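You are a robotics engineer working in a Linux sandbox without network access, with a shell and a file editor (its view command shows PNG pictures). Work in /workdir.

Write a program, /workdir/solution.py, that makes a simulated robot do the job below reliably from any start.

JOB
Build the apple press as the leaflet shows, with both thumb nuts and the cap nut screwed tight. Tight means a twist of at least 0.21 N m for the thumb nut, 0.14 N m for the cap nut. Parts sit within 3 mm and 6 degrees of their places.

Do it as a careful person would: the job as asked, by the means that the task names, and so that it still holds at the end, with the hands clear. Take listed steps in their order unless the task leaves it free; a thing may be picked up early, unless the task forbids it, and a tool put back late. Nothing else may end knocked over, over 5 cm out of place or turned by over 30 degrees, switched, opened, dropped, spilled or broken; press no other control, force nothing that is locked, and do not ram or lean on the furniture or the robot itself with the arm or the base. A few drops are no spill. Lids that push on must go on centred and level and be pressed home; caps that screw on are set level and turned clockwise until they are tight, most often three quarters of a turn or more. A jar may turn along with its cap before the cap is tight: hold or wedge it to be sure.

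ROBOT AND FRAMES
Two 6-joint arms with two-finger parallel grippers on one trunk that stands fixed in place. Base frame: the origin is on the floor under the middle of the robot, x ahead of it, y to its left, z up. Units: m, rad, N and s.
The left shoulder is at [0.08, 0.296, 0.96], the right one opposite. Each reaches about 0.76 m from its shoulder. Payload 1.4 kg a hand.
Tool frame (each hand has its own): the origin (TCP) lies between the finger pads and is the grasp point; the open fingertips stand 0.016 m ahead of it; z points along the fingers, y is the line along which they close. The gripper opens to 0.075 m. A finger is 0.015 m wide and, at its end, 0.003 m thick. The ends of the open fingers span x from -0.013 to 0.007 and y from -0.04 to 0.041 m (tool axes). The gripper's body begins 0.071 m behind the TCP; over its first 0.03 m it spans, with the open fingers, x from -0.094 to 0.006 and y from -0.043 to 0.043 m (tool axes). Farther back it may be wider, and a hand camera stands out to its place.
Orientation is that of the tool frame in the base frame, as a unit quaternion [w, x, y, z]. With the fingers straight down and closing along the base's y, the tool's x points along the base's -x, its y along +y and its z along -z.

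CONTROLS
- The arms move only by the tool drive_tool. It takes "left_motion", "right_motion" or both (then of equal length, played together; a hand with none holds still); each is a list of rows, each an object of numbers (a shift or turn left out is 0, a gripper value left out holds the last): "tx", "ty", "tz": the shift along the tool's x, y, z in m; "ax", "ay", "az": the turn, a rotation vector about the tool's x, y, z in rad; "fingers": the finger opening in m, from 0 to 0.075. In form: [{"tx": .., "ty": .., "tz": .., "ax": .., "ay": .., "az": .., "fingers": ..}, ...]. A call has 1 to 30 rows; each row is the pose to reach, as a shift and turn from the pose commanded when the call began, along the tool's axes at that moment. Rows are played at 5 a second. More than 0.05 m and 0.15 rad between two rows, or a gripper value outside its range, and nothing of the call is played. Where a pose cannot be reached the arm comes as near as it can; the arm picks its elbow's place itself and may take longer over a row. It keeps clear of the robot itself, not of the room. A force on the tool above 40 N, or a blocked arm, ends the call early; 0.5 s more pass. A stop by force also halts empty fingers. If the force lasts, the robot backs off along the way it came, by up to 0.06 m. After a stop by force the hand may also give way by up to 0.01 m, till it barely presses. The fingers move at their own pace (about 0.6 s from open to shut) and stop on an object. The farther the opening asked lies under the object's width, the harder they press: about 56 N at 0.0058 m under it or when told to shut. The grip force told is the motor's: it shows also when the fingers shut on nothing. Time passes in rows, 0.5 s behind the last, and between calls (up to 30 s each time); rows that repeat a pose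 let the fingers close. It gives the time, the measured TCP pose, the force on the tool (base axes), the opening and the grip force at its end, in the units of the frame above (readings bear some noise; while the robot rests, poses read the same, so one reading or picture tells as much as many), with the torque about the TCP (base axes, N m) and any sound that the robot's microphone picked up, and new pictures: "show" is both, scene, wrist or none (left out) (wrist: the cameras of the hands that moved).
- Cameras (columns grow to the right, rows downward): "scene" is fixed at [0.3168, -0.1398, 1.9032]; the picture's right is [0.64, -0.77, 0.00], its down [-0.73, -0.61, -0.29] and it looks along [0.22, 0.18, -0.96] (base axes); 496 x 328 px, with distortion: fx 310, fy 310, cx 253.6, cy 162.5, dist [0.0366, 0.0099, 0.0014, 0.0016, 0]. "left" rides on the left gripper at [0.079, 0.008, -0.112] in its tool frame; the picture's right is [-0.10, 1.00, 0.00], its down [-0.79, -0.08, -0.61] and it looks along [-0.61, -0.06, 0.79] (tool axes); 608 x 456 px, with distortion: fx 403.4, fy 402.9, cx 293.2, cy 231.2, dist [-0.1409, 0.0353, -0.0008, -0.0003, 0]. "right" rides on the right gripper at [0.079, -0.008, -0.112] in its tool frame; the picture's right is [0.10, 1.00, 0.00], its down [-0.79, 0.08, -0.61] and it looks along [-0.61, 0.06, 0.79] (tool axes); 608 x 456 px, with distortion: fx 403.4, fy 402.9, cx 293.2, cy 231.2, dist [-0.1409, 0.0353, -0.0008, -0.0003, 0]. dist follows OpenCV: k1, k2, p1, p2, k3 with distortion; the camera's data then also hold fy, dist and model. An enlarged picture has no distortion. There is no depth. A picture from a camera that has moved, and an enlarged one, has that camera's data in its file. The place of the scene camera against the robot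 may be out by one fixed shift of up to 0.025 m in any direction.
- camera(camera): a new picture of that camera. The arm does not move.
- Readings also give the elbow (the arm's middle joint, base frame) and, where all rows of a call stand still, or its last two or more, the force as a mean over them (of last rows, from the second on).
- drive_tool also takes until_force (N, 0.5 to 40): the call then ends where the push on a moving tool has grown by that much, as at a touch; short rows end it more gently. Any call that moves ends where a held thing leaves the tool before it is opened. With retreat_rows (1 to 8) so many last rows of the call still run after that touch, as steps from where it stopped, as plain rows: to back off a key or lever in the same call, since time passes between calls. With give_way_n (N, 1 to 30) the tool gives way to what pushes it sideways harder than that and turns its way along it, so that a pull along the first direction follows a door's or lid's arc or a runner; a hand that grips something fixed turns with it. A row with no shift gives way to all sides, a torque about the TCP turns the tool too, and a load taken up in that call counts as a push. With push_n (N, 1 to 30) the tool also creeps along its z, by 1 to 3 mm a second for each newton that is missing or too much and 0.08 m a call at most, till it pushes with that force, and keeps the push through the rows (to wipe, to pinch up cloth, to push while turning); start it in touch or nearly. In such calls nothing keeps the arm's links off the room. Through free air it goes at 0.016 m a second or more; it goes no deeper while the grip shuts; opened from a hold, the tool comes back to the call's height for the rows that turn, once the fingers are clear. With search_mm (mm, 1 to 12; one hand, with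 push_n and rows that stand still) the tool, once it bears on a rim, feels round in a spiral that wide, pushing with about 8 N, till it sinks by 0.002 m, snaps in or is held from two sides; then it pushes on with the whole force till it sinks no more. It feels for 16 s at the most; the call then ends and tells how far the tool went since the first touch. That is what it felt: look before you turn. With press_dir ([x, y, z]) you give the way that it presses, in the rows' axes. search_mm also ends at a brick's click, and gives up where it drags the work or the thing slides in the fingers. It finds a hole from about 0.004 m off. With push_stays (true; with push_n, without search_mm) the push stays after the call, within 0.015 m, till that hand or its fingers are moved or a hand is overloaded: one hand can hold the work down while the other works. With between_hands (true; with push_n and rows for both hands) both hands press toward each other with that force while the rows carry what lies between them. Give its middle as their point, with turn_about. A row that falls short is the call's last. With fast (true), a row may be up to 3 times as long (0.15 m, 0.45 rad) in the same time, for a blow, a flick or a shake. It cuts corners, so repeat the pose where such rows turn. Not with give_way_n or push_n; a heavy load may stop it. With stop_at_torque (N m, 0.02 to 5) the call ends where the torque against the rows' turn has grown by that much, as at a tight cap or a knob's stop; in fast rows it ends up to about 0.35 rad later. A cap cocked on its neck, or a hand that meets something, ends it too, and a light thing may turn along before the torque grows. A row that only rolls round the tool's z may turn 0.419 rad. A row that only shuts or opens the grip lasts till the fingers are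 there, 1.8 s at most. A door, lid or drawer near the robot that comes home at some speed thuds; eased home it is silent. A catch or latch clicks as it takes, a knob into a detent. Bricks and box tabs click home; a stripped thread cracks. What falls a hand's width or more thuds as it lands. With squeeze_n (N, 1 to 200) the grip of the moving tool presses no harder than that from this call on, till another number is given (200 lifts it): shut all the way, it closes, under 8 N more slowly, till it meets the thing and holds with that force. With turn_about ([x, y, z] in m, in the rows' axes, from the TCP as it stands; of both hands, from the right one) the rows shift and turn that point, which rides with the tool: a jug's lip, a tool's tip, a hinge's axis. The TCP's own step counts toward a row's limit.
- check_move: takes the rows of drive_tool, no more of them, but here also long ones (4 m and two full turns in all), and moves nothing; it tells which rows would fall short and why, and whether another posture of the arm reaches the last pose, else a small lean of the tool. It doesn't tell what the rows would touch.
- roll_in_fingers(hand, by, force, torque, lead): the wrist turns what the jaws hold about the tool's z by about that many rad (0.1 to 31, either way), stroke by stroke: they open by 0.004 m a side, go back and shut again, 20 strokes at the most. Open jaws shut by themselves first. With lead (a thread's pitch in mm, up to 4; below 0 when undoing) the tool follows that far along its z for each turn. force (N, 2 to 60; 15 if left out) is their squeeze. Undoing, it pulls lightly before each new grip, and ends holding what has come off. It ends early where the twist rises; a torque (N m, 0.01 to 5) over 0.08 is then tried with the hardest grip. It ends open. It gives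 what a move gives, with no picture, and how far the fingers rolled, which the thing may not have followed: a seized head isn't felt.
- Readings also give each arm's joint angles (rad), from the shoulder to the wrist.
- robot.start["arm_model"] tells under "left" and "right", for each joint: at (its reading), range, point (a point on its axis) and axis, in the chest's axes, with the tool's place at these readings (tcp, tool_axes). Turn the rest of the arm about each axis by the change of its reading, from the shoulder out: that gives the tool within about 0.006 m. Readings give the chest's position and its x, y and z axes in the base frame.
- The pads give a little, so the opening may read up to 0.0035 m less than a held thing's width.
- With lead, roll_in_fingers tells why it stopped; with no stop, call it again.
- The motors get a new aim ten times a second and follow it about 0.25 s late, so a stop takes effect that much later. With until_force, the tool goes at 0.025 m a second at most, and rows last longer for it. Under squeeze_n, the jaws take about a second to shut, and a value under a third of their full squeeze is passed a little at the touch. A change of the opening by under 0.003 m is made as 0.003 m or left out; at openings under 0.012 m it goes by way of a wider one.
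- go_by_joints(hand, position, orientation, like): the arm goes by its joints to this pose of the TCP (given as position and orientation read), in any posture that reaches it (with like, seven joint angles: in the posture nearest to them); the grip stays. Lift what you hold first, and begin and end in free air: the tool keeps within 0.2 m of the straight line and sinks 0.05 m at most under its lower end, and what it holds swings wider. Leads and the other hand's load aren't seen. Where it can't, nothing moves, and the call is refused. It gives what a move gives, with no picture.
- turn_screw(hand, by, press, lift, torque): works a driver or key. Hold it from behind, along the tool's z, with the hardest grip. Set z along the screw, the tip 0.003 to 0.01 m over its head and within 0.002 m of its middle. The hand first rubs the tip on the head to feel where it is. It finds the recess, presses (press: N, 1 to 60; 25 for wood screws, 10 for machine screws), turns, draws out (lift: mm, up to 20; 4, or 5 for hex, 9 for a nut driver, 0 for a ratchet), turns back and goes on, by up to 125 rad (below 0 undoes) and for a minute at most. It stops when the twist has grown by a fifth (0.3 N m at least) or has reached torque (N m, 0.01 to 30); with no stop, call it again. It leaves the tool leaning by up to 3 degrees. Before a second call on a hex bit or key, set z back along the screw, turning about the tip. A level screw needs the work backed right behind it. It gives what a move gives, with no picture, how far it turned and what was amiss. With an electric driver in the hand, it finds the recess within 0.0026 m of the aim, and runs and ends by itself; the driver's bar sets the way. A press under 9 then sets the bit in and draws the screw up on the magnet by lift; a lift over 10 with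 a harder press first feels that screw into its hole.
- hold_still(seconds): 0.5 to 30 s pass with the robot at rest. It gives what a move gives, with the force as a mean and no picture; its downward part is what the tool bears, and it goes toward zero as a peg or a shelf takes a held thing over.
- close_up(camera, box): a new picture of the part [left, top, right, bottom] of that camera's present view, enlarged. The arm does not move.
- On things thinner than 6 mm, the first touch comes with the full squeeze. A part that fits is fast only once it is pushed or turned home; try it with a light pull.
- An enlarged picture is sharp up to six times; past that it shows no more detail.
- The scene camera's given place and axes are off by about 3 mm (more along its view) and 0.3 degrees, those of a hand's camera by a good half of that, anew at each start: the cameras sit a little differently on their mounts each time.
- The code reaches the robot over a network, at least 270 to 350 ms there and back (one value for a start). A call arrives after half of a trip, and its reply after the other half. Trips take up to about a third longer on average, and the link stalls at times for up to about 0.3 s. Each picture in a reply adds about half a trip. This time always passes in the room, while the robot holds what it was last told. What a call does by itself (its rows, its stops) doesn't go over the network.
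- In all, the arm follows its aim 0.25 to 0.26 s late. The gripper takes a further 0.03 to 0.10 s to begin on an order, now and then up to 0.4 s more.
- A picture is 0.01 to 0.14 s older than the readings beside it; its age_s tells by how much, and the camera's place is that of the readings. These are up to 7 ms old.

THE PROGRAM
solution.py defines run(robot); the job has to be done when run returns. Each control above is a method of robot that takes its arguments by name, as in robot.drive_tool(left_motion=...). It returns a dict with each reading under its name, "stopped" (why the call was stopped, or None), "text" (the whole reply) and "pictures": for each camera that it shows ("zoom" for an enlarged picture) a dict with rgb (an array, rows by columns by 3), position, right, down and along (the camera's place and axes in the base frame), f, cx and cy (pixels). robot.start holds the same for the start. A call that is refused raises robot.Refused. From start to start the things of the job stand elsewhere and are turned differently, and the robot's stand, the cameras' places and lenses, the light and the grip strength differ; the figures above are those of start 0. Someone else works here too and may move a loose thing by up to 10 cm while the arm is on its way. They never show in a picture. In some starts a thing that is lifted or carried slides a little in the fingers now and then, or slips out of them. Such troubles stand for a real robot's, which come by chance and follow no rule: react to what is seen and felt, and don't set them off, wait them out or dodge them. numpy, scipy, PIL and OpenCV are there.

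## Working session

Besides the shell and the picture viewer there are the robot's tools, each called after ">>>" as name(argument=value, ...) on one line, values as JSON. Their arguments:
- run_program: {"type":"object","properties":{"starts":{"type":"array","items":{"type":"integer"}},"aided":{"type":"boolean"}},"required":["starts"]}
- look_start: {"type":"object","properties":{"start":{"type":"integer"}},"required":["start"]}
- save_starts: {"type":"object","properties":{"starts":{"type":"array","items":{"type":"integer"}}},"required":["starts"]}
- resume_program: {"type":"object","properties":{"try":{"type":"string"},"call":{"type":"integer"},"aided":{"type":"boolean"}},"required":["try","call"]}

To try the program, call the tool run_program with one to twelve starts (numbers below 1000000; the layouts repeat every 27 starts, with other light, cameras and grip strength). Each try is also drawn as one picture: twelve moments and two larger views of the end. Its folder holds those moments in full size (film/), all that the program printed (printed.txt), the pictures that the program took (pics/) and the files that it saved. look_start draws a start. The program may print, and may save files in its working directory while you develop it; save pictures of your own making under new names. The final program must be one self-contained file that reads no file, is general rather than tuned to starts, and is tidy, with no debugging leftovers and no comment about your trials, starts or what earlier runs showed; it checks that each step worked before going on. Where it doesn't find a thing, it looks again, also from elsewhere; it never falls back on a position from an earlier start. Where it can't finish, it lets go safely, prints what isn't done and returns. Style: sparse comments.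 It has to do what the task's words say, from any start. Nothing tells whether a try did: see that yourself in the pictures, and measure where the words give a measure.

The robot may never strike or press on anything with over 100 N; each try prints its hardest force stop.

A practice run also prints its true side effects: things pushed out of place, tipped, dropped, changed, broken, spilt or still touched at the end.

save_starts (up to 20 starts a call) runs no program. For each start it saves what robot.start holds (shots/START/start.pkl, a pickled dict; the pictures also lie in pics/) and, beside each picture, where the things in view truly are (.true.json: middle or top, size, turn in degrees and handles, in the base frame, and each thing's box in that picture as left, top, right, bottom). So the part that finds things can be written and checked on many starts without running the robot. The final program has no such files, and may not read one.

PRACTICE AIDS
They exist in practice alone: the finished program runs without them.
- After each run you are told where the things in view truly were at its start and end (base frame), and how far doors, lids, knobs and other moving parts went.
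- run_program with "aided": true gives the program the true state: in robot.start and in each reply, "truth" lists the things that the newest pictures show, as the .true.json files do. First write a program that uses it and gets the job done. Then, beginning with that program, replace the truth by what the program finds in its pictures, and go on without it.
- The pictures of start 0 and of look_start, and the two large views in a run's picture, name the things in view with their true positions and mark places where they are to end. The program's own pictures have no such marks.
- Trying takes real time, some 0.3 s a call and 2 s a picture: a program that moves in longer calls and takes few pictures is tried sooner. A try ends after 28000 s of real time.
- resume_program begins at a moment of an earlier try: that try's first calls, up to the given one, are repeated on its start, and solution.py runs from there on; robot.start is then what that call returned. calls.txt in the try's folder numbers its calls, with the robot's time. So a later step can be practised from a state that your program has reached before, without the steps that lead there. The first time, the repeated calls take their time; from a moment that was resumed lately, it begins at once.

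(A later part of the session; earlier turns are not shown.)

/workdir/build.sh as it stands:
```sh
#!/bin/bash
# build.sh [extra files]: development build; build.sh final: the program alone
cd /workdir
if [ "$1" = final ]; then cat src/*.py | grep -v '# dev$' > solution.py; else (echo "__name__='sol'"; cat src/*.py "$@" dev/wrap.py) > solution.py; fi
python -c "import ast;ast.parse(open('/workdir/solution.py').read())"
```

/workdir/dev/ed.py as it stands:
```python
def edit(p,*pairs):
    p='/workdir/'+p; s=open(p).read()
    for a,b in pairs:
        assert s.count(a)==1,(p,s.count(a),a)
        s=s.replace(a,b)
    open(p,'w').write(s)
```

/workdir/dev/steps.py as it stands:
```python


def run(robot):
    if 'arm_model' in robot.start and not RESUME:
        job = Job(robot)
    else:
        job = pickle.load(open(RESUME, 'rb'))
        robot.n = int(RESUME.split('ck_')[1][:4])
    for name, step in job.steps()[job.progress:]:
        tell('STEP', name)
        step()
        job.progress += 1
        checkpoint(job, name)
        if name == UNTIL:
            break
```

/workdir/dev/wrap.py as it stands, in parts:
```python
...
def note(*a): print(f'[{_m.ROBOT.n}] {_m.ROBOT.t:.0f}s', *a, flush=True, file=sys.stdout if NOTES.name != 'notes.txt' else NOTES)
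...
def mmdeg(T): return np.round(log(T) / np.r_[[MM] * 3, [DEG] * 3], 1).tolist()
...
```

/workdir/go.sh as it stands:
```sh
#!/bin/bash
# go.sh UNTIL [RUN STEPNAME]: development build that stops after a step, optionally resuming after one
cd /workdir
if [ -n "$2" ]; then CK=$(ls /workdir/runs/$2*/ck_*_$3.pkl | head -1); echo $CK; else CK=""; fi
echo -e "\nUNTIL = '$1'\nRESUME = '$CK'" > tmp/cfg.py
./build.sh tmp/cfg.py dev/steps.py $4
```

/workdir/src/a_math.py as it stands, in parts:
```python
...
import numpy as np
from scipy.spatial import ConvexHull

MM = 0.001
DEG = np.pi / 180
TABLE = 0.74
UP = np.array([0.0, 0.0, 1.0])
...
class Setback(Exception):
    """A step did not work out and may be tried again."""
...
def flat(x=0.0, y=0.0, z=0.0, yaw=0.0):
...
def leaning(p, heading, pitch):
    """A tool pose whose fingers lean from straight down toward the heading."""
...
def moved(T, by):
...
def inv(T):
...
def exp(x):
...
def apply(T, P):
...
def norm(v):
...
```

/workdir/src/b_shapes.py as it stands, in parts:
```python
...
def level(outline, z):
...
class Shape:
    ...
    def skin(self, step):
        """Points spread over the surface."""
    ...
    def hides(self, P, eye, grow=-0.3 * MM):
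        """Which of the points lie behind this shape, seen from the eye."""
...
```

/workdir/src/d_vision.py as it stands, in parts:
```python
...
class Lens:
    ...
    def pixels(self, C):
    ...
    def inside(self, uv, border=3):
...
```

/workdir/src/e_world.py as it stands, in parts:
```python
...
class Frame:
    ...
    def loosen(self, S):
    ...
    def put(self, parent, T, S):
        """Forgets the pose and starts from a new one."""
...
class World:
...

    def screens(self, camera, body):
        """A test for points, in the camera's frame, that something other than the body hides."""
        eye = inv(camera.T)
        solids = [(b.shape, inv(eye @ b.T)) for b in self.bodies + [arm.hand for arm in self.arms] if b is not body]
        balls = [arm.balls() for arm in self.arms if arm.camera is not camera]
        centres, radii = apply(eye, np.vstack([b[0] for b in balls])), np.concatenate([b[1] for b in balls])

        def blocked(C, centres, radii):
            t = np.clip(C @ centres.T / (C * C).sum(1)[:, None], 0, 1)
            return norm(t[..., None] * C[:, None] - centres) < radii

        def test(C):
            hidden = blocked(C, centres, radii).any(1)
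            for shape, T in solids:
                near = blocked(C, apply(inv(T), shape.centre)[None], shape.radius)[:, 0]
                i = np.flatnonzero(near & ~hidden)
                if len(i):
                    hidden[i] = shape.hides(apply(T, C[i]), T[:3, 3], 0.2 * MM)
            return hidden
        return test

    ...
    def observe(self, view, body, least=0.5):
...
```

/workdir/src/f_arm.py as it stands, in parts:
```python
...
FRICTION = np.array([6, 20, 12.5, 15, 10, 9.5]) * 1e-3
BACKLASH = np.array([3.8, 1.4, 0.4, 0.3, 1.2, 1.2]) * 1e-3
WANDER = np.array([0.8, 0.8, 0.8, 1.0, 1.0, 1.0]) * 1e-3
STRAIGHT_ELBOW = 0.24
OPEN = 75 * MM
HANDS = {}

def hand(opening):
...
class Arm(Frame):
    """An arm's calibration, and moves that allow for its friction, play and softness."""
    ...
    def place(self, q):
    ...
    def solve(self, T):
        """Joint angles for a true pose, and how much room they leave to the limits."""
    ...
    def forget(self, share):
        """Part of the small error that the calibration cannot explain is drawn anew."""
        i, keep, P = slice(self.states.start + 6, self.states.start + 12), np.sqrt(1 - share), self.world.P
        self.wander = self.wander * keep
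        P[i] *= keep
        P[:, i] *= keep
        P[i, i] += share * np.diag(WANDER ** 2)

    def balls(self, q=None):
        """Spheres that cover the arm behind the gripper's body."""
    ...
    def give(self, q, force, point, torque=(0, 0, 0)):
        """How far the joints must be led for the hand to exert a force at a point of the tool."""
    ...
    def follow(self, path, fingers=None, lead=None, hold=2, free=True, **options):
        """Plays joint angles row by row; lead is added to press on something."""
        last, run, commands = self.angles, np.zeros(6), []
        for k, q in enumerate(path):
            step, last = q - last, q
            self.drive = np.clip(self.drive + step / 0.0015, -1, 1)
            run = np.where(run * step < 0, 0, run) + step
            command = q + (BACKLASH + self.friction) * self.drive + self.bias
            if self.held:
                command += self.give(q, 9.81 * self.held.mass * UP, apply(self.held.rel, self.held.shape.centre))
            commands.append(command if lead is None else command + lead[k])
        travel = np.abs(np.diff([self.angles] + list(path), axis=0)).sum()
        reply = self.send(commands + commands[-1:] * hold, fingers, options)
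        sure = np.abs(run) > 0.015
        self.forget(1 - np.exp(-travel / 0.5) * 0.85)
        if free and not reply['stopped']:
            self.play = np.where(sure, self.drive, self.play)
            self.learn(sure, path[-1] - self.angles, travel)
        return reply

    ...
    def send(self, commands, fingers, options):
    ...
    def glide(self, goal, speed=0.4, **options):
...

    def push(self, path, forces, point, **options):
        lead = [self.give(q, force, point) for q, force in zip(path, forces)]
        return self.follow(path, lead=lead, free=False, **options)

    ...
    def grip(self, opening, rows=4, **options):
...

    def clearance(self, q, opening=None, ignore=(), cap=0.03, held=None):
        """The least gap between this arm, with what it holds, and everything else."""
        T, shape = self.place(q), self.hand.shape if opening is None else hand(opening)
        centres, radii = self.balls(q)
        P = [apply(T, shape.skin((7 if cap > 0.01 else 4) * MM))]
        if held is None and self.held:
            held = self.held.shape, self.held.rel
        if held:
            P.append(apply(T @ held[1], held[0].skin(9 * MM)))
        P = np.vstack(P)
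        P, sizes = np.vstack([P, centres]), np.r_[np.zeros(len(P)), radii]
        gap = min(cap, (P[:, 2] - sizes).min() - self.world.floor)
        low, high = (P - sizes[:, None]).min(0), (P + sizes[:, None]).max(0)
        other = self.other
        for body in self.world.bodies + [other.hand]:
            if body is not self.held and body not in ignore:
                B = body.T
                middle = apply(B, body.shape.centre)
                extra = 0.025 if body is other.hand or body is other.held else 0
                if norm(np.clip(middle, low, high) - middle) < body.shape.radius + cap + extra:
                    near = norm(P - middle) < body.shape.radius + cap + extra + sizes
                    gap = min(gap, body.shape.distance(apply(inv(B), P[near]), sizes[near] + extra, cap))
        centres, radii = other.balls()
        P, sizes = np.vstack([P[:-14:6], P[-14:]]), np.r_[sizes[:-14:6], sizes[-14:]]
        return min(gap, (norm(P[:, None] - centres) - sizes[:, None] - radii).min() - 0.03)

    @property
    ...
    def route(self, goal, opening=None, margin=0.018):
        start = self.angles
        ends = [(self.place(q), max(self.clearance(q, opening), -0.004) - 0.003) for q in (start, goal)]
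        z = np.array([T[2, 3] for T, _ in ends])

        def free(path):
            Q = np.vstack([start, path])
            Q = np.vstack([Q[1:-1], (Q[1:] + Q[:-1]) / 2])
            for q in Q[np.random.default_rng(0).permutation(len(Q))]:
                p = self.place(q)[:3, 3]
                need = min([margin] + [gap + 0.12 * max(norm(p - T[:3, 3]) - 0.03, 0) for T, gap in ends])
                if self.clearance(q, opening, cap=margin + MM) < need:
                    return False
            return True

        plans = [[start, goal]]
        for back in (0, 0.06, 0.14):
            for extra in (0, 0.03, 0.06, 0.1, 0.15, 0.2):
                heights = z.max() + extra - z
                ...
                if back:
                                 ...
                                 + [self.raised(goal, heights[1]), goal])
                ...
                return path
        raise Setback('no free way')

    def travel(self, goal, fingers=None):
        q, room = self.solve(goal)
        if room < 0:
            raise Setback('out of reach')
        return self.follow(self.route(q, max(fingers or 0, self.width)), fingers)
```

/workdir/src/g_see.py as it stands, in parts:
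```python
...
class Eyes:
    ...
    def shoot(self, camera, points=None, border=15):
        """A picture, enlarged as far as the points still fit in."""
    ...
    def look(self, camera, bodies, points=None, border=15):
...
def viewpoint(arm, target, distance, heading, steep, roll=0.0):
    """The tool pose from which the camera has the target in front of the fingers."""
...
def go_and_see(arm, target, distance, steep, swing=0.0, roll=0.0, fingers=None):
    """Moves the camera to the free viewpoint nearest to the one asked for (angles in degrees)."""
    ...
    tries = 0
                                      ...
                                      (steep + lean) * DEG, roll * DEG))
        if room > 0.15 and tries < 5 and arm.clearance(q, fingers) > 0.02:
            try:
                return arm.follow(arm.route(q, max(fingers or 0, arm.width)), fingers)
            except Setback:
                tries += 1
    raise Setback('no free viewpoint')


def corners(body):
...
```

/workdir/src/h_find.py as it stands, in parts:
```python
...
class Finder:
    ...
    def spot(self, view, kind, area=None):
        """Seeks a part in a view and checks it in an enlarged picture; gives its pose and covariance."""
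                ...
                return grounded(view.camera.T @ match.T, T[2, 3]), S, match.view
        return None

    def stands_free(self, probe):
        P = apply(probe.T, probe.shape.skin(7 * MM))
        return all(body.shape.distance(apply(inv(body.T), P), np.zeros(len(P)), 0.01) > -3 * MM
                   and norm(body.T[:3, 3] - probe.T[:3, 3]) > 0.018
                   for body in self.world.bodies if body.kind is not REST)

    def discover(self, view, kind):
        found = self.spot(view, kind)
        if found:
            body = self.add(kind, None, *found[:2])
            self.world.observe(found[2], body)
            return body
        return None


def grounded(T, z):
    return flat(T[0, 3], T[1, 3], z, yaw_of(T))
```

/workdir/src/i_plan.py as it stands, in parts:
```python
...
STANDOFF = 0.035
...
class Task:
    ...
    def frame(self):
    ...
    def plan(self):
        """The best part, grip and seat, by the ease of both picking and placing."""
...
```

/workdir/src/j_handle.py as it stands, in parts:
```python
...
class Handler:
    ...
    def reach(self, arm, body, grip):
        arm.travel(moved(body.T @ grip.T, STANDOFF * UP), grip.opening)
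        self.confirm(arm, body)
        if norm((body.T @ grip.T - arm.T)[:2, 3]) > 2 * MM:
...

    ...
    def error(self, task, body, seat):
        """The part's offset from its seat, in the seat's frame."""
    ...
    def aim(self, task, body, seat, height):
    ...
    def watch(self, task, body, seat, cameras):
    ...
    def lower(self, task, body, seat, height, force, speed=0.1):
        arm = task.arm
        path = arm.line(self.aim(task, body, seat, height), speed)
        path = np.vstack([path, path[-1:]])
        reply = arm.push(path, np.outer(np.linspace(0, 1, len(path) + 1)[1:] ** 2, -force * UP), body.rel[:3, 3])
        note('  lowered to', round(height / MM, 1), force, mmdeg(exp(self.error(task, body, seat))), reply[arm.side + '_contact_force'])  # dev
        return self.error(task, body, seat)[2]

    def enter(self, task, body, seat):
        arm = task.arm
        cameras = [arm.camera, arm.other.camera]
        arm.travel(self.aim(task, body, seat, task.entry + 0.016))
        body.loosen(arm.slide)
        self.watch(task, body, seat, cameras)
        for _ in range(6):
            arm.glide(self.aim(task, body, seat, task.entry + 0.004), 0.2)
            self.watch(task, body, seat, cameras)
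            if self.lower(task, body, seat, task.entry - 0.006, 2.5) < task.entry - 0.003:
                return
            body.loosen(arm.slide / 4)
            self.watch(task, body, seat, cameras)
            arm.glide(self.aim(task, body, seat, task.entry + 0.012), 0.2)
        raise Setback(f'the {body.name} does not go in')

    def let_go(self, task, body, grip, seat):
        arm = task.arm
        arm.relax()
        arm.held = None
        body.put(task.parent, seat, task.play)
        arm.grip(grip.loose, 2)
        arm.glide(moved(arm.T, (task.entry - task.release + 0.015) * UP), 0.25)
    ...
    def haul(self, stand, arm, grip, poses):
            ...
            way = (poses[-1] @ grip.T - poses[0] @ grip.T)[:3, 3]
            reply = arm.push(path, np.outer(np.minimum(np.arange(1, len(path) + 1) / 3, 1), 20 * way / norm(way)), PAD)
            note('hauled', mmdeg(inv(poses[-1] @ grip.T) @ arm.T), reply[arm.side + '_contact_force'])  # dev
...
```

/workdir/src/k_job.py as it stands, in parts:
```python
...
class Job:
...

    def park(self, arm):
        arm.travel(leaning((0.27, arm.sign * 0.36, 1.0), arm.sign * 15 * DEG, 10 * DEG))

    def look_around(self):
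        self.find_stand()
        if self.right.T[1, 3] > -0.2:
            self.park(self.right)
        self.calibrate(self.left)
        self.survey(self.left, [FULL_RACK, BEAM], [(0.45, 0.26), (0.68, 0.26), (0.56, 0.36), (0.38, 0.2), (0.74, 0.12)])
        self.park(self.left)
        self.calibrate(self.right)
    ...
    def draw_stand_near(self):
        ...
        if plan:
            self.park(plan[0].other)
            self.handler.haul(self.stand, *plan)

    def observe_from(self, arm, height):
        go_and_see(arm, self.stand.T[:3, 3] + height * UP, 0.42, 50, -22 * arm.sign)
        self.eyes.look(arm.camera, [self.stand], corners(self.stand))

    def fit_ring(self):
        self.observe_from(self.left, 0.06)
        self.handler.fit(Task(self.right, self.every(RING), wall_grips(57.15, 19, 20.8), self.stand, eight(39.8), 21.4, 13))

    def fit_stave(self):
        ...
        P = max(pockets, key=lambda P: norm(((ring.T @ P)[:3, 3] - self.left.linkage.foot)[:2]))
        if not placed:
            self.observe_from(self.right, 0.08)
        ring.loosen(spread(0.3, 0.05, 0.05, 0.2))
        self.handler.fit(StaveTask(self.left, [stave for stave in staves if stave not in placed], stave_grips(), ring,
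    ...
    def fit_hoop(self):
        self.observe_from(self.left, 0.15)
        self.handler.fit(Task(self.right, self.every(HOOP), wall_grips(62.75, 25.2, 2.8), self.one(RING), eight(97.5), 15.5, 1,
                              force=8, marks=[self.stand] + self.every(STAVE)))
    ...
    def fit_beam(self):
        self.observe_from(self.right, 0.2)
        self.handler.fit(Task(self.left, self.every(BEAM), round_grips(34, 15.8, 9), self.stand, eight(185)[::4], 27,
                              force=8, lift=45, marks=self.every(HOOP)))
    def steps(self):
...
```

```bash
cd /workdir && mkdir -p bak && cp -r src bak/src_a && python - <<'E'
exec(open('/workdir/dev/ed.py').read())
edit('src/f_arm.py',
("WANDER = np.array([0.8, 0.8, 0.8, 1.0, 1.0, 1.0]) * 1e-3","WANDER = np.array([1.6, 1.0, 1.0, 1.2, 1.2, 1.2]) * 1e-3"),
("""        i, keep, P = slice(self.states.start + 6, self.states.start + 12), np.sqrt(1 - share), self.world.P
        self.wander = self.wander * keep
        P[i] *= keep
        P[:, i] *= keep
        P[i, i] += share * np.diag(WANDER ** 2)
""","""        i, keep, P = slice(self.states.start + 6, self.states.start + 12), np.sqrt(np.ones(6) - share), self.world.P
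        self.wander = self.wander * keep
        P[i] *= keep[:, None]
        P[:, i] *= keep
        P[i, i] += np.diag(share * WANDER ** 2)
"""),
("""        self.forget(1 - np.exp(-travel / 0.5) * 0.85)
""","""        self.forget(np.r_[0.7, [1 - np.exp(-travel / 0.5) * 0.85] * 5])
"""),
("""    def push(self, path, forces, point, **options):
""","""    def nudge(self, point, goal, force=np.zeros(3)):
        \"\"\"A short, exact move of a point of the tool: it leaves out the base joint, which has much play,
        and goes on from the present command, in which the friction is already taken up.\"\"\"
        ways = np.array([[0, 1, 0, -1, 0, 0], [0, 0, 1, -1, 0, 0], [0, 0, 0, 0, 1, 0]], float)
        q, start, path = self.angles, apply(self.T, point), []
        shares = np.linspace(0, 1, int(norm(goal - start) / 0.004) + 3)[1:]
        for share in shares:
            for _ in range(2):
                at = apply(self.place(q), point)
                J = np.array([apply(self.place(q + 1e-4 * way), point) - at for way in ways]).T / 1e-4
                q = q + np.linalg.solve(J, start + share * (goal - start) - at) @ ways
            path.append(q)
        step = q - self.angles
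        drive = np.where(np.abs(step) > 0.0004, np.sign(step), self.drive)
        swing = drive - self.drive
        lead = self.command - self.angles + swing * (BACKLASH + 0.9 * self.friction)
        commands = [q + lead + share ** 2 * self.give(q, force, point) for q, share in zip(path, shares)]
        reply = self.send(commands + commands[-1:] * 2, None, {})
        self.drive = drive
        self.forget(0.05)
        if not force.any():
            self.friction += np.clip(0.15 * swing * (q - self.angles), -0.1 * FRICTION, 0.1 * FRICTION)
        note('    nudge', (goal - start) / MM, 'miss', (goal - apply(self.T, point)) / MM, 'step', step * 1e3, 'left', (q - self.angles) * 1e3, swing)  # dev
        return reply

    def push(self, path, forces, point, **options):
"""),
("def clearance(self, q, opening=None, ignore=(), cap=0.03, held=None):\n        \"\"\"The least gap between this arm, with what it holds, and everything else.\"\"\"\n",
 "def cover(self, q, opening, held, step):\n        \"\"\"Points and spheres that stand for the arm and what it holds.\"\"\"\n"),
("shape.skin((7 if cap > 0.01 else 4) * MM))]","shape.skin(step))]"),
("""        P, sizes = np.vstack([P, centres]), np.r_[np.zeros(len(P)), radii]
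""","""        return np.vstack([P, centres]), np.r_[np.zeros(len(P)), radii]

    def clearance(self, q, opening=None, ignore=(), cap=0.03, held=None):
        \"\"\"The least gap to the table and to the things on it.\"\"\"
        P, sizes = self.cover(q, opening, held, (7 if cap > 0.01 else 4) * MM)
"""),
("""        other = self.other
        for body in self.world.bodies + [other.hand]:
""","""        for body in self.world.bodies:
"""),
("""                extra = 0.025 if body is other.hand or body is other.held else 0
                if norm(np.clip(middle, low, high) - middle) < body.shape.radius + cap + extra:
                    near = norm(P - middle) < body.shape.radius + cap + extra + sizes
                    gap = min(gap, body.shape.distance(apply(inv(B), P[near]), sizes[near] + extra, cap))
        centres, radii = other.balls()
        P, sizes = np.vstack([P[:-14:6], P[-14:]]), np.r_[sizes[:-14:6], sizes[-14:]]
        return min(gap, (norm(P[:, None] - centres) - sizes[:, None] - radii).min() - 0.03)
""","""                if norm(np.clip(middle, low, high) - middle) < body.shape.radius + cap:
                    near = norm(P - middle) < body.shape.radius + cap + sizes
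                    gap = min(gap, body.shape.distance(apply(inv(B), P[near]), sizes[near], cap))
        return gap

    def apart(self, q, opening=None):
        \"\"\"The least gap to the other arm.\"\"\"
        (A, a), (B, b) = self.cover(q, opening, None, 0.02), self.other.cover(self.other.angles, None, None, 0.02)
        return (cdist(A, B) - a[:, None] - b).min()
"""),
("""                if self.clearance(q, opening, cap=margin + MM) < need:
""","""                if self.clearance(q, opening, cap=margin + MM) < need or self.apart(q, opening) < shy:
"""),
("""        z = np.array([T[2, 3] for T, _ in ends])
""","""        z, shy = np.array([T[2, 3] for T, _ in ends]), min(ELBOW_ROOM, self.apart(start, opening) - 0.005)
"""),
("""        raise Setback('no free way')

    def travel(self, goal, fingers=None):
        q, room = self.solve(goal)
        if room < 0:
            raise Setback('out of reach')
        return self.follow(self.route(q, max(fingers or 0, self.width)), fingers)
""","""        return None

    def travel(self, goal, fingers=None):
        (q, room), opening = self.solve(goal), max(fingers or 0, self.width)
        if room < 0:
            raise Setback('out of reach')
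        path = self.route(q, opening)
        if path is None and not self.other.held:
            self.other.park()
        for margin in (0.018, 0.011, 0.006):
            path = self.route(q, opening, margin) if path is None else path
        if path is None:
            raise Setback('no free way')
        return self.follow(path, fingers)

    def park(self):
        q = self.solve(leaning((0.27, self.sign * 0.36, 1.0), self.sign * 15 * DEG, 10 * DEG))[0]
        if np.abs(q - self.angles).max() > 0.1:
            for margin in (0.018, 0.008):
                path = self.route(q, None, margin)
                if path is not None:
                    return self.follow(path)
            raise Setback('no free way')
        return None

    def make_room(self, poses):
        if min(self.apart(self.solve(T)[0]) for T in poses) < ELBOW_ROOM:
            self.other.park()
"""),
("OPEN = 75 * MM\n","ELBOW_ROOM = 0.04\nOPEN = 75 * MM\n"))
edit('src/a_math.py',("from scipy.spatial import ConvexHull\n","from scipy.spatial import ConvexHull\nfrom scipy.spatial.distance import cdist\n"))
edit('src/e_world.py',
("    def screens(self, camera, body):","    def screens(self, camera, body, at=None):"),
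("        eye = inv(camera.T)\n        solids = [(b.shape, inv(eye @ b.T)) for b in self.bodies + [arm.hand for arm in self.arms] if b is not body]\n",
 "        eye = inv(camera.T if at is None else at)\n        hands = [arm.hand for arm in self.arms if at is None or arm.camera is not camera]\n        solids = [(b.shape, inv(eye @ b.T)) for b in self.bodies + hands if b is not body]\n"))
edit('src/g_see.py',
("""        if room > 0.15 and tries < 5 and arm.clearance(q, fingers) > 0.02:
            try:
                return arm.follow(arm.route(q, max(fingers or 0, arm.width)), fingers)
            except Setback:
                tries += 1
    raise Setback('no free viewpoint')
""","""        if room > 0.15 and tries < 5 and arm.clearance(q, fingers) > 0.02 and arm.apart(q, fingers) > ELBOW_ROOM:
            path, tries = arm.route(q, max(fingers or 0, arm.width)), tries + 1
            if path is not None:
                return arm.follow(path, fingers)
    raise Setback('no free viewpoint')


def stand_by(arm, points):
    \"\"\"Takes the idle arm to where its camera sees most of the points, across the other camera's view.\"\"\"
    target, camera = points.mean(0), arm.camera
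    ahead, other = (np.arctan2(*(target - p)[1::-1]) for p in (arm.linkage.foot, arm.other.camera.T[:3, 3]))

    def worth(q):
        if arm.apart(q) < ELBOW_ROOM + 0.02:
            return -np.inf
        T = arm.place(q) @ camera.rel
        C, sight = apply(inv(T), points), target - T[:3, 3]
        seen = camera.lens.inside(camera.lens.pixels(C), 40) & ~arm.world.screens(camera, None, T)(C)
        seen &= ~arm.hand.shape.hides(apply(camera.rel, C), camera.rel[:3, 3], 8 * MM)
        across = abs(np.sin(np.arctan2(sight[1], sight[0]) - other)) * norm(sight[:2]) / norm(sight)
        return seen.mean() * (1.5 + across) - 1.2 * norm(sight)

    choices = [arm.solve(viewpoint(arm, target, distance, ahead + swing * DEG, steep * DEG))
               for distance, steep, swing in product((0.33, 0.42), (35, 48, 60, 70), (-40, -20, 0, 20, 40))]
    choices = sorted(((worth(q), q) for q, room in choices if room > 0.15), key=lambda choice: -choice[0])
    present = worth(arm.angles)
    note('  stand by', round(present, 2), [round(c[0], 2) for c in choices[:4]])  # dev
    for value, q in choices[:12]:
        if value < present + 0.2:
            break
        path = arm.route(q) if arm.clearance(q) > 0.02 else None
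        if path is not None:
            arm.follow(path)
            break
"""))
edit('src/j_handle.py',
("""        arm.travel(moved(body.T @ grip.T, STANDOFF * UP), grip.opening)
""","""        arm.make_room([body.T @ grip.T, moved(body.T @ grip.T, 0.08 * UP)])
        arm.travel(moved(body.T @ grip.T, STANDOFF * UP), grip.opening)
"""),
("""        arm = task.arm
        cameras = [arm.camera, arm.other.camera]
        arm.travel(self.aim(task, body, seat, task.entry + 0.016))
        body.loosen(arm.slide)
        self.watch(task, body, seat, cameras)
        for _ in range(6):
            arm.glide(self.aim(task, body, seat, task.entry + 0.004), 0.2)
            self.watch(task, body, seat, cameras)
            if self.lower(task, body, seat, task.entry - 0.006, 2.5) < task.entry - 0.003:
                return
            body.loosen(arm.slide / 4)
            self.watch(task, body, seat, cameras)
            arm.glide(self.aim(task, body, seat, task.entry + 0.012), 0.2)
        raise Setback(f'the {body.name} does not go in')
""","""        arm = task.arm
        cameras = [arm.camera, arm.other.camera]
        arm.make_room([self.aim(task, body, seat, height) for height in (task.release, task.entry + 0.05)])
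        arm.travel(self.aim(task, body, seat, task.entry + 0.02))
        mouth = task.frame() @ flat(z=task.entry) @ seat
        rim = level(1.1 * body.shape.corners[body.shape.corners[:, 2] < MM, :2], MM)
        stand_by(arm.other, np.vstack([apply(mouth, rim), apply(body.T, rim)]))
        body.loosen(arm.slide)
        for _ in range(6):
            self.watch(task, body, seat, cameras)
            arm.glide(self.aim(task, body, seat, task.entry + 0.011), 0.2)
            self.watch(task, body, seat, cameras)
            for height in (0.007, 0.004, 0.002):
                self.creep(task, body, seat, task.entry + height)
                if norm(self.error(task, body, seat)[:2]) < 0.3 * MM:
                    break
            self.watch(task, body, seat, cameras)  # dev
            if self.creep(task, body, seat, task.entry - 0.006, 2.5) < task.entry - 0.003:
                return
            body.loosen(arm.slide / 4)
            self.watch(task, body, seat, cameras)
            arm.glide(self.aim(task, body, seat, task.entry + 0.018), 0.2)
        raise Setback(f'the {body.name} does not go in')

    def creep(self, task, body, seat, height, force=0.0):
        reply = task.arm.nudge(body.rel[:3, 3], (task.frame() @ seat)[:3, 3] + height * UP, -force * UP)
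        note('  crept to', round(height / MM, 1), force, mmdeg(exp(self.error(task, body, seat))), reply[task.arm.side + '_contact_force'])  # dev
        return self.error(task, body, seat)[2]
"""),
("20 * way / norm(way)","23 * way / norm(way)"))
edit('src/k_job.py',
("""    def park(self, arm):
        arm.travel(leaning((0.27, arm.sign * 0.36, 1.0), arm.sign * 15 * DEG, 10 * DEG))

""",""),
("self.park(self.right)","self.right.park()"),("self.park(self.left)","self.left.park()"),
("            self.park(plan[0].other)\n",""),
("""    def observe_from(self, arm, height):
        go_and_see(arm, self.stand.T[:3, 3] + height * UP, 0.42, 50, -22 * arm.sign)
        self.eyes.look(arm.camera, [self.stand], corners(self.stand))

""","""    def relocate(self, body):
        \"\"\"Seeks a part round where it was last seen.\"\"\"
        last = body.T
        x, y = last[:2, 3]
        arm = self.left if y > 0.1 else self.right
        self.world.bodies.remove(body)
        for distance, steep, swing in ((0.42, 20 + 70 * (x - 0.42), 0), (0.4, 40, 25), (0.4, 40, -25)):
            go_and_see(arm, np.array([x, y, TABLE]), distance, steep, swing)
            view = self.eyes.shoot(arm.camera)
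            self.world.observe(view, self.stand)
            found = self.finder.spot(view, body.kind, (x - 0.14, x + 0.14, y - 0.14, y + 0.14))
            if found:
                self.world.bodies.append(body)
                body.put(None, *found[:2])
                self.world.observe(found[2], body)
                return
        raise Setback(f'the {body.name} is lost')

    def attempt(self, step):
        for _ in range(3):
            try:
                return step()
            except Moved as trouble:
                note(trouble)  # dev
                self.relocate(trouble.body)
        raise Setback('gave up')

"""),
("        self.observe_from(self.left, 0.06)\n",""),
("        if not placed:\n            self.observe_from(self.right, 0.08)\n",""),
("        self.observe_from(self.left, 0.15)\n",""),
("        self.observe_from(self.right, 0.2)\n",""))
edit('dev/steps.py',("        step()\n","        job.attempt(step)\n"))
E
./go.sh stave1 018_start0 stand
```

```text
/workdir/runs/018_start0/ck_0044_stand.pkl
```

>>> resume_program(try="018_start0", call=44)

```text
start 0: the program ran to its end; ended at 201 s after 53 calls; force stops 0; side effects: none; picture: runs/019_start0/film.png
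truly, at the start (base frame, m): press stand middle [0.566, 0.017, 0.846], turned -90.0 degrees; socket ring middle [0.656, -0.206, 0.75], turned -86.0 degrees; oak stave middle [0.45, 0.342, 0.805], turned -102.0 degrees; oak stave middle [0.518, 0.328, 0.805], turned -102.0 degrees; oak stave middle [0.44, 0.293, 0.805], turned -102.0 degrees; oak stave middle [0.508, 0.279, 0.805], turned -102.0 degrees; oak stave middle [0.498, 0.23, 0.805], turned -102.0 degrees; oak stave middle [0.43, 0.244, 0.805], turned -102.0 degrees; oak stave middle [0.42, 0.195, 0.805], turned -102.0 degrees; oak stave middle [0.488, 0.181, 0.805], turned -102.0 degrees; basket hoop middle [0.729, -0.4, 0.753], turned -85.0 degrees; pressing plate middle [0.449, -0.183, 0.774], turned -94.0 degrees; press beam middle [0.665, 0.283, 0.808], turned -116.0 degrees; hand wheel middle [0.438, -0.387, 0.747], turned -75.0 degrees; thumb nut middle [0.431, -0.091, 0.748], turned -86.0 degrees; thumb nut middle [0.533, -0.271, 0.748], turned -58.0 degrees
truly, at the end (base frame, m): press stand middle [0.526, 0.019, 0.846], turned -95.0 degrees; socket ring middle [0.538, 0.018, 0.79], turned -50.0 degrees; oak stave middle [0.45, 0.342, 0.805], turned -102.0 degrees; oak stave middle [0.574, -0.025, 0.835], turned 130.0 degrees; oak stave middle [0.44, 0.293, 0.805], turned -102.0 degrees; oak stave middle [0.508, 0.279, 0.805], turned -102.0 degrees; oak stave middle [0.498, 0.23, 0.805], turned -102.0 degrees; oak stave middle [0.43, 0.244, 0.805], turned -102.0 degrees; oak stave middle [0.42, 0.195, 0.805], turned -102.0 degrees; oak stave middle [0.488, 0.181, 0.805], turned -102.0 degrees; basket hoop middle [0.729, -0.4, 0.753], turned -85.0 degrees; pressing plate middle [0.449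, -0.183, 0.774], turned -94.0 degrees; press beam middle [0.665, 0.283, 0.808], turned -116.0 degrees; hand wheel middle [0.438, -0.387, 0.747], turned -75.0 degrees; thumb nut middle [0.431, -0.091, 0.748], turned -86.0 degrees; thumb nut middle [0.533, -0.271, 0.748], turned -58.0 degrees
[44] 0s STEP ring
[71] 142s STEP stave1
```

```bash
cd /workdir && cat runs/019_start0/notes.txt | cut -c1-190; head -3 runs/019_start0/calls.txt; tail -1 runs/019_start0/calls.txt
```

```text
[44] 0s STEP ring
[44] 0s plan ring cost 1.9 pitch 32 width 20.8 [0.    0.057 0.019]
[46] 95s   see right f554 ring: n=455 q=0.79 s=4.2 ok [-1.1, -1.3, 0.8, 0.0, -0.2, -0.2] 0.17s
[48] 98s   see right f552 ring: n=499 q=0.78 s=4.5 ok [1.1, -0.6, 1.8, 0.0, -0.3, -0.1] 0.14s
[49] 101s reach miss [0.2, -1.5, 0.3, 0.2, 0.1, -0.1]
[50] 102s closed 20.3 of 20.8 55.5
[53] 116s   stand by -0.67 [np.float64(0.46), np.float64(0.38), np.float64(0.33), np.float64(0.3)]
[55] 121s   see right f538 stand: n=170 q=0.74 s=5.1 ok [-3.4, 3.3, 1.4, 0.1, 0.2, -0.0] 0.14s
[55] 121s   see right f538 ring: n=478 q=0.80 s=1.2 ok [-0.5, 0.3, -1.9, 0.1, 0.2, 0.1] 0.18s
[56] 121s   see left f1202 stand: n=246 q=0.70 s=4.1 ok [-2.5, -0.2, 0.9, -0.1, -0.2, 0.2] 0.14s
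[56] 121s   see left f1202 ring: n=279 q=0.75 s=4.4 ok [-1.1, -0.0, 0.2, -0.1, 0.0, -0.2] 0.04s
[56] 121s   error [-6.2, 3.9, 40.6, 0.2, 0.5, 0.3] sd [0.097 0.095 0.082 0.06  0.075 0.095]
[58] 124s   see right f545 stand: n=186 q=0.75 s=4.8 ok [-3.2, -2.0, 0.6, -0.0, 0.1, 0.3] 0.14s
[58] 124s   see right f545 ring: n=478 q=0.79 s=0.9 ok [0.1, -0.0, -0.0, -0.0, -0.0, 0.0] 0.05s
[59] 124s   see left f1216 stand: n=242 q=0.72 s=1.9 ok [-0.5, -0.0, 0.2, -0.0, 0.0, 0.1] 0.04s
[59] 124s   see left f1216 ring: n=256 q=0.78 s=2.5 ok [-0.2, -0.2, 0.1, 0.0, 0.0, -0.1] 0.04s
[59] 124s   error [-1.5, -7.5, 33.4, -0.3, -0.0, -0.8] sd [0.077 0.076 0.066 0.048 0.059 0.072]
[60] 128s     nudge [-3.751  6.721 -5.014] miss [-0.404  0.36  -0.729] step [ 0.     5.017  4.097 -9.115 38.977  0.   ] left [ 0.     3.17  -4.626  3.811  2.436 -2.382] [0. 0. 2. 0. 2. 0.]
[60] 128s   crept to 28.4 0.0 [0.0, -0.5, 29.1, 1.3, -0.2, 0.5] [0.7, 1.0, 0.7]
[61] 129s     nudge [-0.404  0.36  -3.729] miss [1.17  0.67  2.017] step [  0.      3.464   8.344 -11.808   2.887   0.   ] left [-0.565 -5.725  6.405 -9.952 -2.648 -0.449] [0. 0. 0. 0. 0. 0.
[61] 129s   crept to 25.4 0.0 [-1.3, 0.3, 23.4, 1.6, 0.4, 0.6] [-2.7, -0.3, 1.3]
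[62] 131s     nudge [1.17  0.67  0.017] miss [1.029 1.016 0.117] step [  0.      6.387 -11.736   5.349  -1.131   0.   ] left [-0.061  4.689 -8.729  2.335  0.832  0.   ] [ 0.  0. -2.  2. -2. 
[62] 131s   crept to 23.4 0.0 [-1.5, -0.1, 23.3, 1.5, 0.4, 0.6] [-10.2, -6.7, -1.5]
[63] 131s   see right f545 stand: n=178 q=0.75 s=1.4 ok [-0.1, -0.4, -0.1, -0.0, -0.0, -0.0] 0.14s
[63] 131s   see right f545 ring: n=481 q=0.77 s=0.7 ok [0.0, -0.0, -0.0, 0.0, -0.0, 0.0] 0.04s
[64] 131s   see left f1201 stand: n=244 q=0.72 s=2.8 ok [-0.6, 0.2, 0.2, -0.0, 0.0, 0.1] 0.02s
[64] 131s   see left f1201 ring: n=270 q=0.78 s=2.0 ok [-0.1, -0.1, -0.2, 0.0, 0.0, -0.0] 0.02s
[64] 131s   error [-0.7, -0.4, 24.0, 1.5, 0.3, 0.5] sd [0.069 0.066 0.055 0.042 0.052 0.062]
[65] 134s     nudge [ 0.22   0.734 -8.649] miss [ 1.315 -0.081  7.901] step [  0.     13.088  10.642 -23.73    2.563   0.   ] left [  0.    -14.646  -0.778   6.389  -4.57    0.   ] [ 0.  0. 
[65] 134s   crept to 15.4 2.5 [-1.0, 0.9, 7.5, 1.9, 0.8, 0.8] [0.2, 0.9, 3.9]
[66] 137s   lowered to 13.0 0.0 [-0.8, -0.1, 9.9, 0.2, 0.3, 0.2] [5.8, 4.0, -4.1]
[70] 142s   see right f567 stand: n=398 q=0.71 s=2.4 ok [0.9, 1.5, 1.0, 0.1, 0.0, -0.1] 0.15s
[70] 142s   see right f567 ring: n=416 q=0.81 s=1.6 ok [0.8, 0.5, -0.1, -0.1, -0.2, 0.2] 0.08s
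[71] 142s   see left f1185 stand: n=315 q=0.71 s=3.6 ok [-0.6, 0.5, 0.2, 0.0, 0.0, 0.1] 0.03s
[71] 142s   see left f1185 ring: n=275 q=0.78 s=2.3 ok [-0.3, -0.1, 0.1, 0.0, 0.1, -0.1] 0.02s
[71] 142s   error [0.5, 0.5, 0.1, -0.1, -0.2, 0.1] sd [0.073 0.07  0.063 0.054 0.063 0.078]
[71] 142s STEP stave1
[71] 142s plan stave cost 3.7 pitch 40 width 34.8 [-0.     0.     0.093]
[73] 150s   see left f791 rack: n=0 q=0.00 s=0.0 BAD [0.0, 0.0, 0.0, 0.0, 0.0, 0.0] 0.01s
[73] 150s   see left f791 stave: n=188 q=0.72 s=2.8 ok [0.0, 0.7, -1.6, -0.4, -0.3, 0.3] 0.20s
[74] 153s reach miss [-0.2, -0.7, -0.2, 0.3, -0.0, -0.3]
[75] 155s closed 34.3 of 34.8 55.4
[79] 175s   stand by -0.7 [np.float64(1.73), np.float64(1.63), np.float64(1.62), np.float64(1.52)]
[81] 179s   see left f567 stand: n=320 q=0.78 s=2.6 ok [1.2, 1.5, 0.7, 0.2, -0.1, -0.1] 0.13s
[81] 179s   see left f567 ring: n=0 q=0.00 s=0.0 BAD [0.0, 0.0, 0.0, 0.0, 0.0, 0.0] 0.01s
[81] 179s   see left f567 stave: n=213 q=0.78 s=1.0 ok [-1.2, -1.8, 0.3, -1.0, 1.4, 0.8] 0.10s
[82] 179s   see right f716 stand: n=382 q=0.68 s=3.4 ok [-2.5, -0.3, 0.2, -0.0, 0.0, 0.2] 0.12s
[82] 179s   see right f716 ring: n=336 q=0.80 s=2.5 ok [0.4, 0.2, -0.3, 0.0, 0.1, 0.0] 0.02s
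[82] 179s   see right f716 stave: n=146 q=0.74 s=6.3 BAD [-1.0, 0.5, -0.8, -0.1, -1.1, -1.0] 0.02s
[82] 179s   error [2.8, -2.2, 34.9, -1.0, 0.5, 1.4] sd [0.639 0.315 0.225 0.125 0.467 1.011]
[84] 183s   see left f567 stand: n=356 q=0.79 s=1.8 ok [1.1, -0.1, -0.1, 0.0, -0.0, -0.1] 0.10s
[84] 183s   see left f567 ring: n=5 q=0.00 s=0.0 BAD [0.0, 0.0, 0.0, 0.0, 0.0, 0.0] 0.00s
[84] 183s   see left f567 stave: n=211 q=0.77 s=0.5 ok [-0.1, 0.0, 0.0, 0.0, 0.1, 0.0] 0.02s
[85] 183s   see right f742 stand: n=377 q=0.70 s=2.1 ok [-0.3, 0.3, 0.3, 0.0, 0.0, 0.0] 0.04s
[85] 183s   see right f742 ring: n=322 q=0.81 s=1.0 ok [0.2, -0.0, -0.1, -0.0, 0.0, -0.0] 0.04s
[85] 183s   see right f742 stave: n=147 q=0.59 s=4.7 ok [-1.8, 0.5, -0.1, 0.0, 0.4, -1.3] 0.04s
[85] 183s   error [-1.5, -1.5, 29.4, -0.1, 0.7, -1.1] sd [0.107 0.236 0.135 0.092 0.111 0.205]
[86] 186s     nudge [-2.119  0.177 -5.59 ] miss [ 0.32  -0.374  3.891] step [  0.    -12.939  46.065 -33.126  -3.811   0.   ] left [  0.087 -18.781  23.833 -16.364   0.011   1.165] [ 0. -2. 
[86] 186s   crept to 23.8 0.0 [0.5, -0.0, 19.9, 0.3, 0.1, -1.3] [13.2, -7.0, 2.4]
[87] 188s     nudge [ 0.32  -0.374  0.891] miss [ 1.729 -0.031  3.381] step [ 0.     3.185 -9.301  6.115 -0.631  0.   ] left [  0.      4.557 -20.991  13.853   3.472   0.181] [ 0.  2. -2.  2
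[87] 188s   crept to 20.8 0.0 [1.1, 1.3, 17.4, 0.5, 0.0, -1.4] [-11.8, 6.2, -3.0]
[88] 189s     nudge [ 1.729 -0.031  1.381] miss [-2.28  -0.937 -5.024] step [  0.      9.372 -22.946  13.574   3.431   0.   ] left [ 0.     9.372 -0.705  0.504 -8.067  0.   ] [0. 0. 0. 0. 2.
[88] 189s   crept to 18.8 0.0 [-0.8, -2.4, 23.8, -0.2, 0.4, -1.1] [-13.2, 6.5, -3.6]
[89] 189s   see left f568 stand: n=399 q=0.77 s=1.2 ok [-0.0, 0.4, 0.1, 0.0, -0.0, -0.0] 0.03s
[89] 189s   see left f568 ring: n=17 q=0.78 s=4.3 ok [0.3, 0.5, -0.2, 0.1, -0.0, 0.0] 0.02s
[89] 189s   see left f568 stave: n=211 q=0.76 s=1.1 ok [0.1, 0.0, 0.0, -0.0, -0.0, 0.0] 0.03s
[90] 189s   see right f766 stand: n=382 q=0.70 s=1.9 ok [-0.2, 0.2, 0.3, 0.0, 0.0, 0.0] 0.03s
[90] 189s   see right f766 ring: n=324 q=0.81 s=1.2 ok [0.1, -0.1, 0.0, -0.0, 0.0, -0.0] 0.03s
[90] 189s   see right f766 stave: n=151 q=0.62 s=1.8 ok [-0.2, -0.0, 0.1, -0.0, 0.1, -0.1] 0.02s
[90] 189s   error [-0.8, -2.7, 24.6, -0.2, 0.4, -1.2] sd [0.088 0.11  0.101 0.078 0.081 0.148]
[91] 193s     nudge [ -2.509  -1.097 -13.82 ] miss [-0.331  1.402  1.368] step [  0.     -9.304  72.575 -63.271  -9.221   0.   ] left [ 0.012 -2.522 -2.265  6.914  4.233  0.   ] [ 0. -2.  2.
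[91] 193s   crept to 10.8 2.5 [-1.3, 0.6, 9.4, 0.3, 0.7, -1.6] [5.1, -3.1, 1.0]
[92] 195s   lowered to 0.0 10 [-1.7, 1.1, -6.7, 0.2, -0.1, 0.1] [-2.7, 3.1, 11.1]
[96] 200s   see left f899 stand: n=0 q=0.00 s=0.0 BAD [0.0, 0.0, 0.0, 0.0, 0.0, 0.0] 0.01s
[96] 200s   see left f899 ring: n=0 q=0.00 s=0.0 BAD [0.0, 0.0, 0.0, 0.0, 0.0, 0.0] 0.00s
[96] 200s   see left f899 stave: n=262 q=0.78 s=2.9 ok [-0.4, 1.8, -2.8, 0.3, 0.2, -0.0] 0.15s
[97] 200s   see right f899 stand: n=385 q=0.75 s=1.2 ok [0.2, -0.1, -0.2, -0.0, -0.0, -0.0] 0.04s
[97] 200s   see right f899 ring: n=319 q=0.78 s=2.9 ok [-0.0, -0.2, -0.0, 0.0, 0.0, 0.0] 0.02s
[97] 200s   see right f899 stave: n=246 q=0.76 s=2.1 ok [0.0, 0.1, -0.8, -0.1, -0.3, 0.2] 0.09s
[97] 200s   error [-0.3, 0.6, -2.9, 0.1, 0.1, 0.2] sd [0.159 0.444 0.11  0.132 0.106 0.17 ]
1 0.4 s camera
2 1.4 s close_up
3 5.0 s drive_tool
97 201.0 s close_up
```

```bash
cd /workdir && cat > tmp/t4.py <<'E'

def run(robot):
    world = World(); world.floor = 0.88
    L, R = [Arm(world, robot, s) for s in ('left', 'right')]
    L.travel(leaning((0.42, 0.12, 0.99), -0.4, 0.6))
    def go(tag, deltas, hold=2):
        c0, q0 = L.command.copy(), L.q.copy()
        rows = [c0 + d * 1e-3 * np.array([1, -1, 1, -1, 1, 1]) for d in deltas]
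        r = L.send(rows + rows[-1:] * hold, None, {})
        sg = np.array([1, -1, 1, -1, 1, 1])
        note(f'{tag:12s}', 'moved', np.round((L.q - q0) * sg * 1e3, 1), 'lead', np.round((L.command - L.q) * sg * 1e3, 1))
    ramp = lambda d, n: np.linspace(0, d, n + 1)[1:]
    for d in (1, -1):
        go('big', ramp(100 * d, 6))
        go('wait', [0] * 5)
        for k in range(12): go('inc2', [2 * d])
        for k in range(4): go('inc5', ramp(5 * d, 2))
        for k in range(3): go('inc10', ramp(10 * d, 2))
    for n in (2, 4, 8, 16):
        for d in (1, -1, 1, -1): go(f'60/{n}', ramp(70 * d, n))
    for hold in (0, 5):
        for d in (1, -1, 1, -1): go(f'60/4 h{hold}', ramp(70 * d, 4), hold)
    for k in range(3): go('loop', np.r_[ramp(-60, 3), -60 + ramp(60, 4)] + 30 * (k == 0))
    for e in (1, 1, -1, -1, -1, 3, -3): go(f'loop{e}', np.r_[ramp(-60, 3), -60 + ramp(60 + e, 4)])
E
./build.sh tmp/t4.py
```

```text
(no output)
```

>>> run_program(starts=[0,9], aided=true)

```text
start 0: the program ran to its end; ended at 158 s after 77 calls; force stops 0; side effects: none; picture: runs/020_start0/film.png
truly, at the start (base frame, m): press stand middle [0.566, 0.017, 0.846], turned -90.0 degrees; socket ring middle [0.656, -0.206, 0.75], turned -86.0 degrees; oak stave middle [0.45, 0.342, 0.805], turned -102.0 degrees; oak stave middle [0.518, 0.328, 0.805], turned -102.0 degrees; oak stave middle [0.44, 0.293, 0.805], turned -102.0 degrees; oak stave middle [0.508, 0.279, 0.805], turned -102.0 degrees; oak stave middle [0.498, 0.23, 0.805], turned -102.0 degrees; oak stave middle [0.43, 0.244, 0.805], turned -102.0 degrees; oak stave middle [0.42, 0.195, 0.805], turned -102.0 degrees; oak stave middle [0.488, 0.181, 0.805], turned -102.0 degrees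; basket hoop middle [0.729, -0.4, 0.753], turned -85.0 degrees; pressing plate middle [0.449, -0.183, 0.774], turned -94.0 degrees; press beam middle [0.665, 0.283, 0.808], turned -116.0 degrees; hand wheel middle [0.438, -0.387, 0.747], turned -75.0 degrees; thumb nut middle [0.431, -0.091, 0.748], turned -86.0 degrees; thumb nut middle [0.533, -0.271, 0.748], turned -58.0 degrees
truly, at the end (base frame, m): press stand middle [0.566, 0.017, 0.846], turned -90.0 degrees; socket ring middle [0.656, -0.206, 0.75], turned -86.0 degrees; oak stave middle [0.45, 0.342, 0.805], turned -102.0 degrees; oak stave middle [0.518, 0.328, 0.805], turned -102.0 degrees; oak stave middle [0.44, 0.293, 0.805], turned -102.0 degrees; oak stave middle [0.508, 0.279, 0.805], turned -102.0 degrees; oak stave middle [0.498, 0.23, 0.805], turned -102.0 degrees; oak stave middle [0.43, 0.244, 0.805], turned -102.0 degrees; oak stave middle [0.42, 0.195, 0.805], turned -102.0 degrees; oak stave middle [0.488, 0.181, 0.805], turned -102.0 degrees; basket hoop middle [0.729, -0.4, 0.753], turned -85.0 degrees; pressing plate middle [0.449, -0.183, 0.774], turned -94.0 degrees; press beam middle [0.665, 0.283, 0.808], turned -116.0 degrees; hand wheel middle [0.438, -0.387, 0.747], turned -75.0 degrees; thumb nut middle [0.431, -0.091, 0.748], turned -86.0 degrees; thumb nut middle [0.533, -0.271, 0.748], turned -58.0 degrees

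start 9: the program ran to its end; ended at 163 s after 77 calls; force stops 0; side effects: none; picture: runs/020_start9/film.png
truly, at the start (base frame, m): press stand middle [0.609, 0.035, 0.846], turned -88.0 degrees; socket ring middle [0.658, -0.185, 0.75], turned -99.0 degrees; oak stave middle [0.45, 0.363, 0.805], turned -105.0 degrees; oak stave middle [0.518, 0.345, 0.805], turned -105.0 degrees; oak stave middle [0.437, 0.314, 0.805], turned -105.0 degrees; oak stave middle [0.505, 0.297, 0.805], turned -105.0 degrees; oak stave middle [0.492, 0.248, 0.805], turned -105.0 degrees; oak stave middle [0.425, 0.266, 0.805], turned -105.0 degrees; oak stave middle [0.412, 0.218, 0.805], turned -105.0 degrees; oak stave middle [0.48, 0.2, 0.805], turned -105.0 degrees; basket hoop middle [0.726, -0.355, 0.753], turned -79.0 degrees; pressing plate middle [0.448, -0.15, 0.774], turned -92.0 degrees; press beam middle [0.619, 0.369, 0.808], turned -87.0 degrees; hand wheel middle [0.438, -0.29, 0.747], turned -70.0 degrees; thumb nut middle [0.41, -0.06, 0.748], turned -61.0 degrees; thumb nut middle [0.542, -0.193, 0.748], turned -101.0 degrees
truly, at the end (base frame, m): press stand middle [0.609, 0.035, 0.846], turned -88.0 degrees; socket ring middle [0.658, -0.185, 0.75], turned -99.0 degrees; oak stave middle [0.45, 0.363, 0.805], turned -105.0 degrees; oak stave middle [0.518, 0.345, 0.805], turned -105.0 degrees; oak stave middle [0.437, 0.314, 0.805], turned -105.0 degrees; oak stave middle [0.505, 0.297, 0.805], turned -105.0 degrees; oak stave middle [0.492, 0.248, 0.805], turned -105.0 degrees; oak stave middle [0.425, 0.266, 0.805], turned -105.0 degrees; oak stave middle [0.412, 0.218, 0.805], turned -105.0 degrees; oak stave middle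 [0.48, 0.2, 0.805], turned -105.0 degrees; basket hoop middle [0.726, -0.355, 0.753], turned -79.0 degrees; pressing plate middle [0.448, -0.15, 0.774], turned -92.0 degrees; press beam middle [0.619, 0.369, 0.808], turned -87.0 degrees; hand wheel middle [0.438, -0.29, 0.747], turned -70.0 degrees; thumb nut middle [0.41, -0.06, 0.748], turned -61.0 degrees; thumb nut middle [0.542, -0.193, 0.748], turned -101.0 degrees
```

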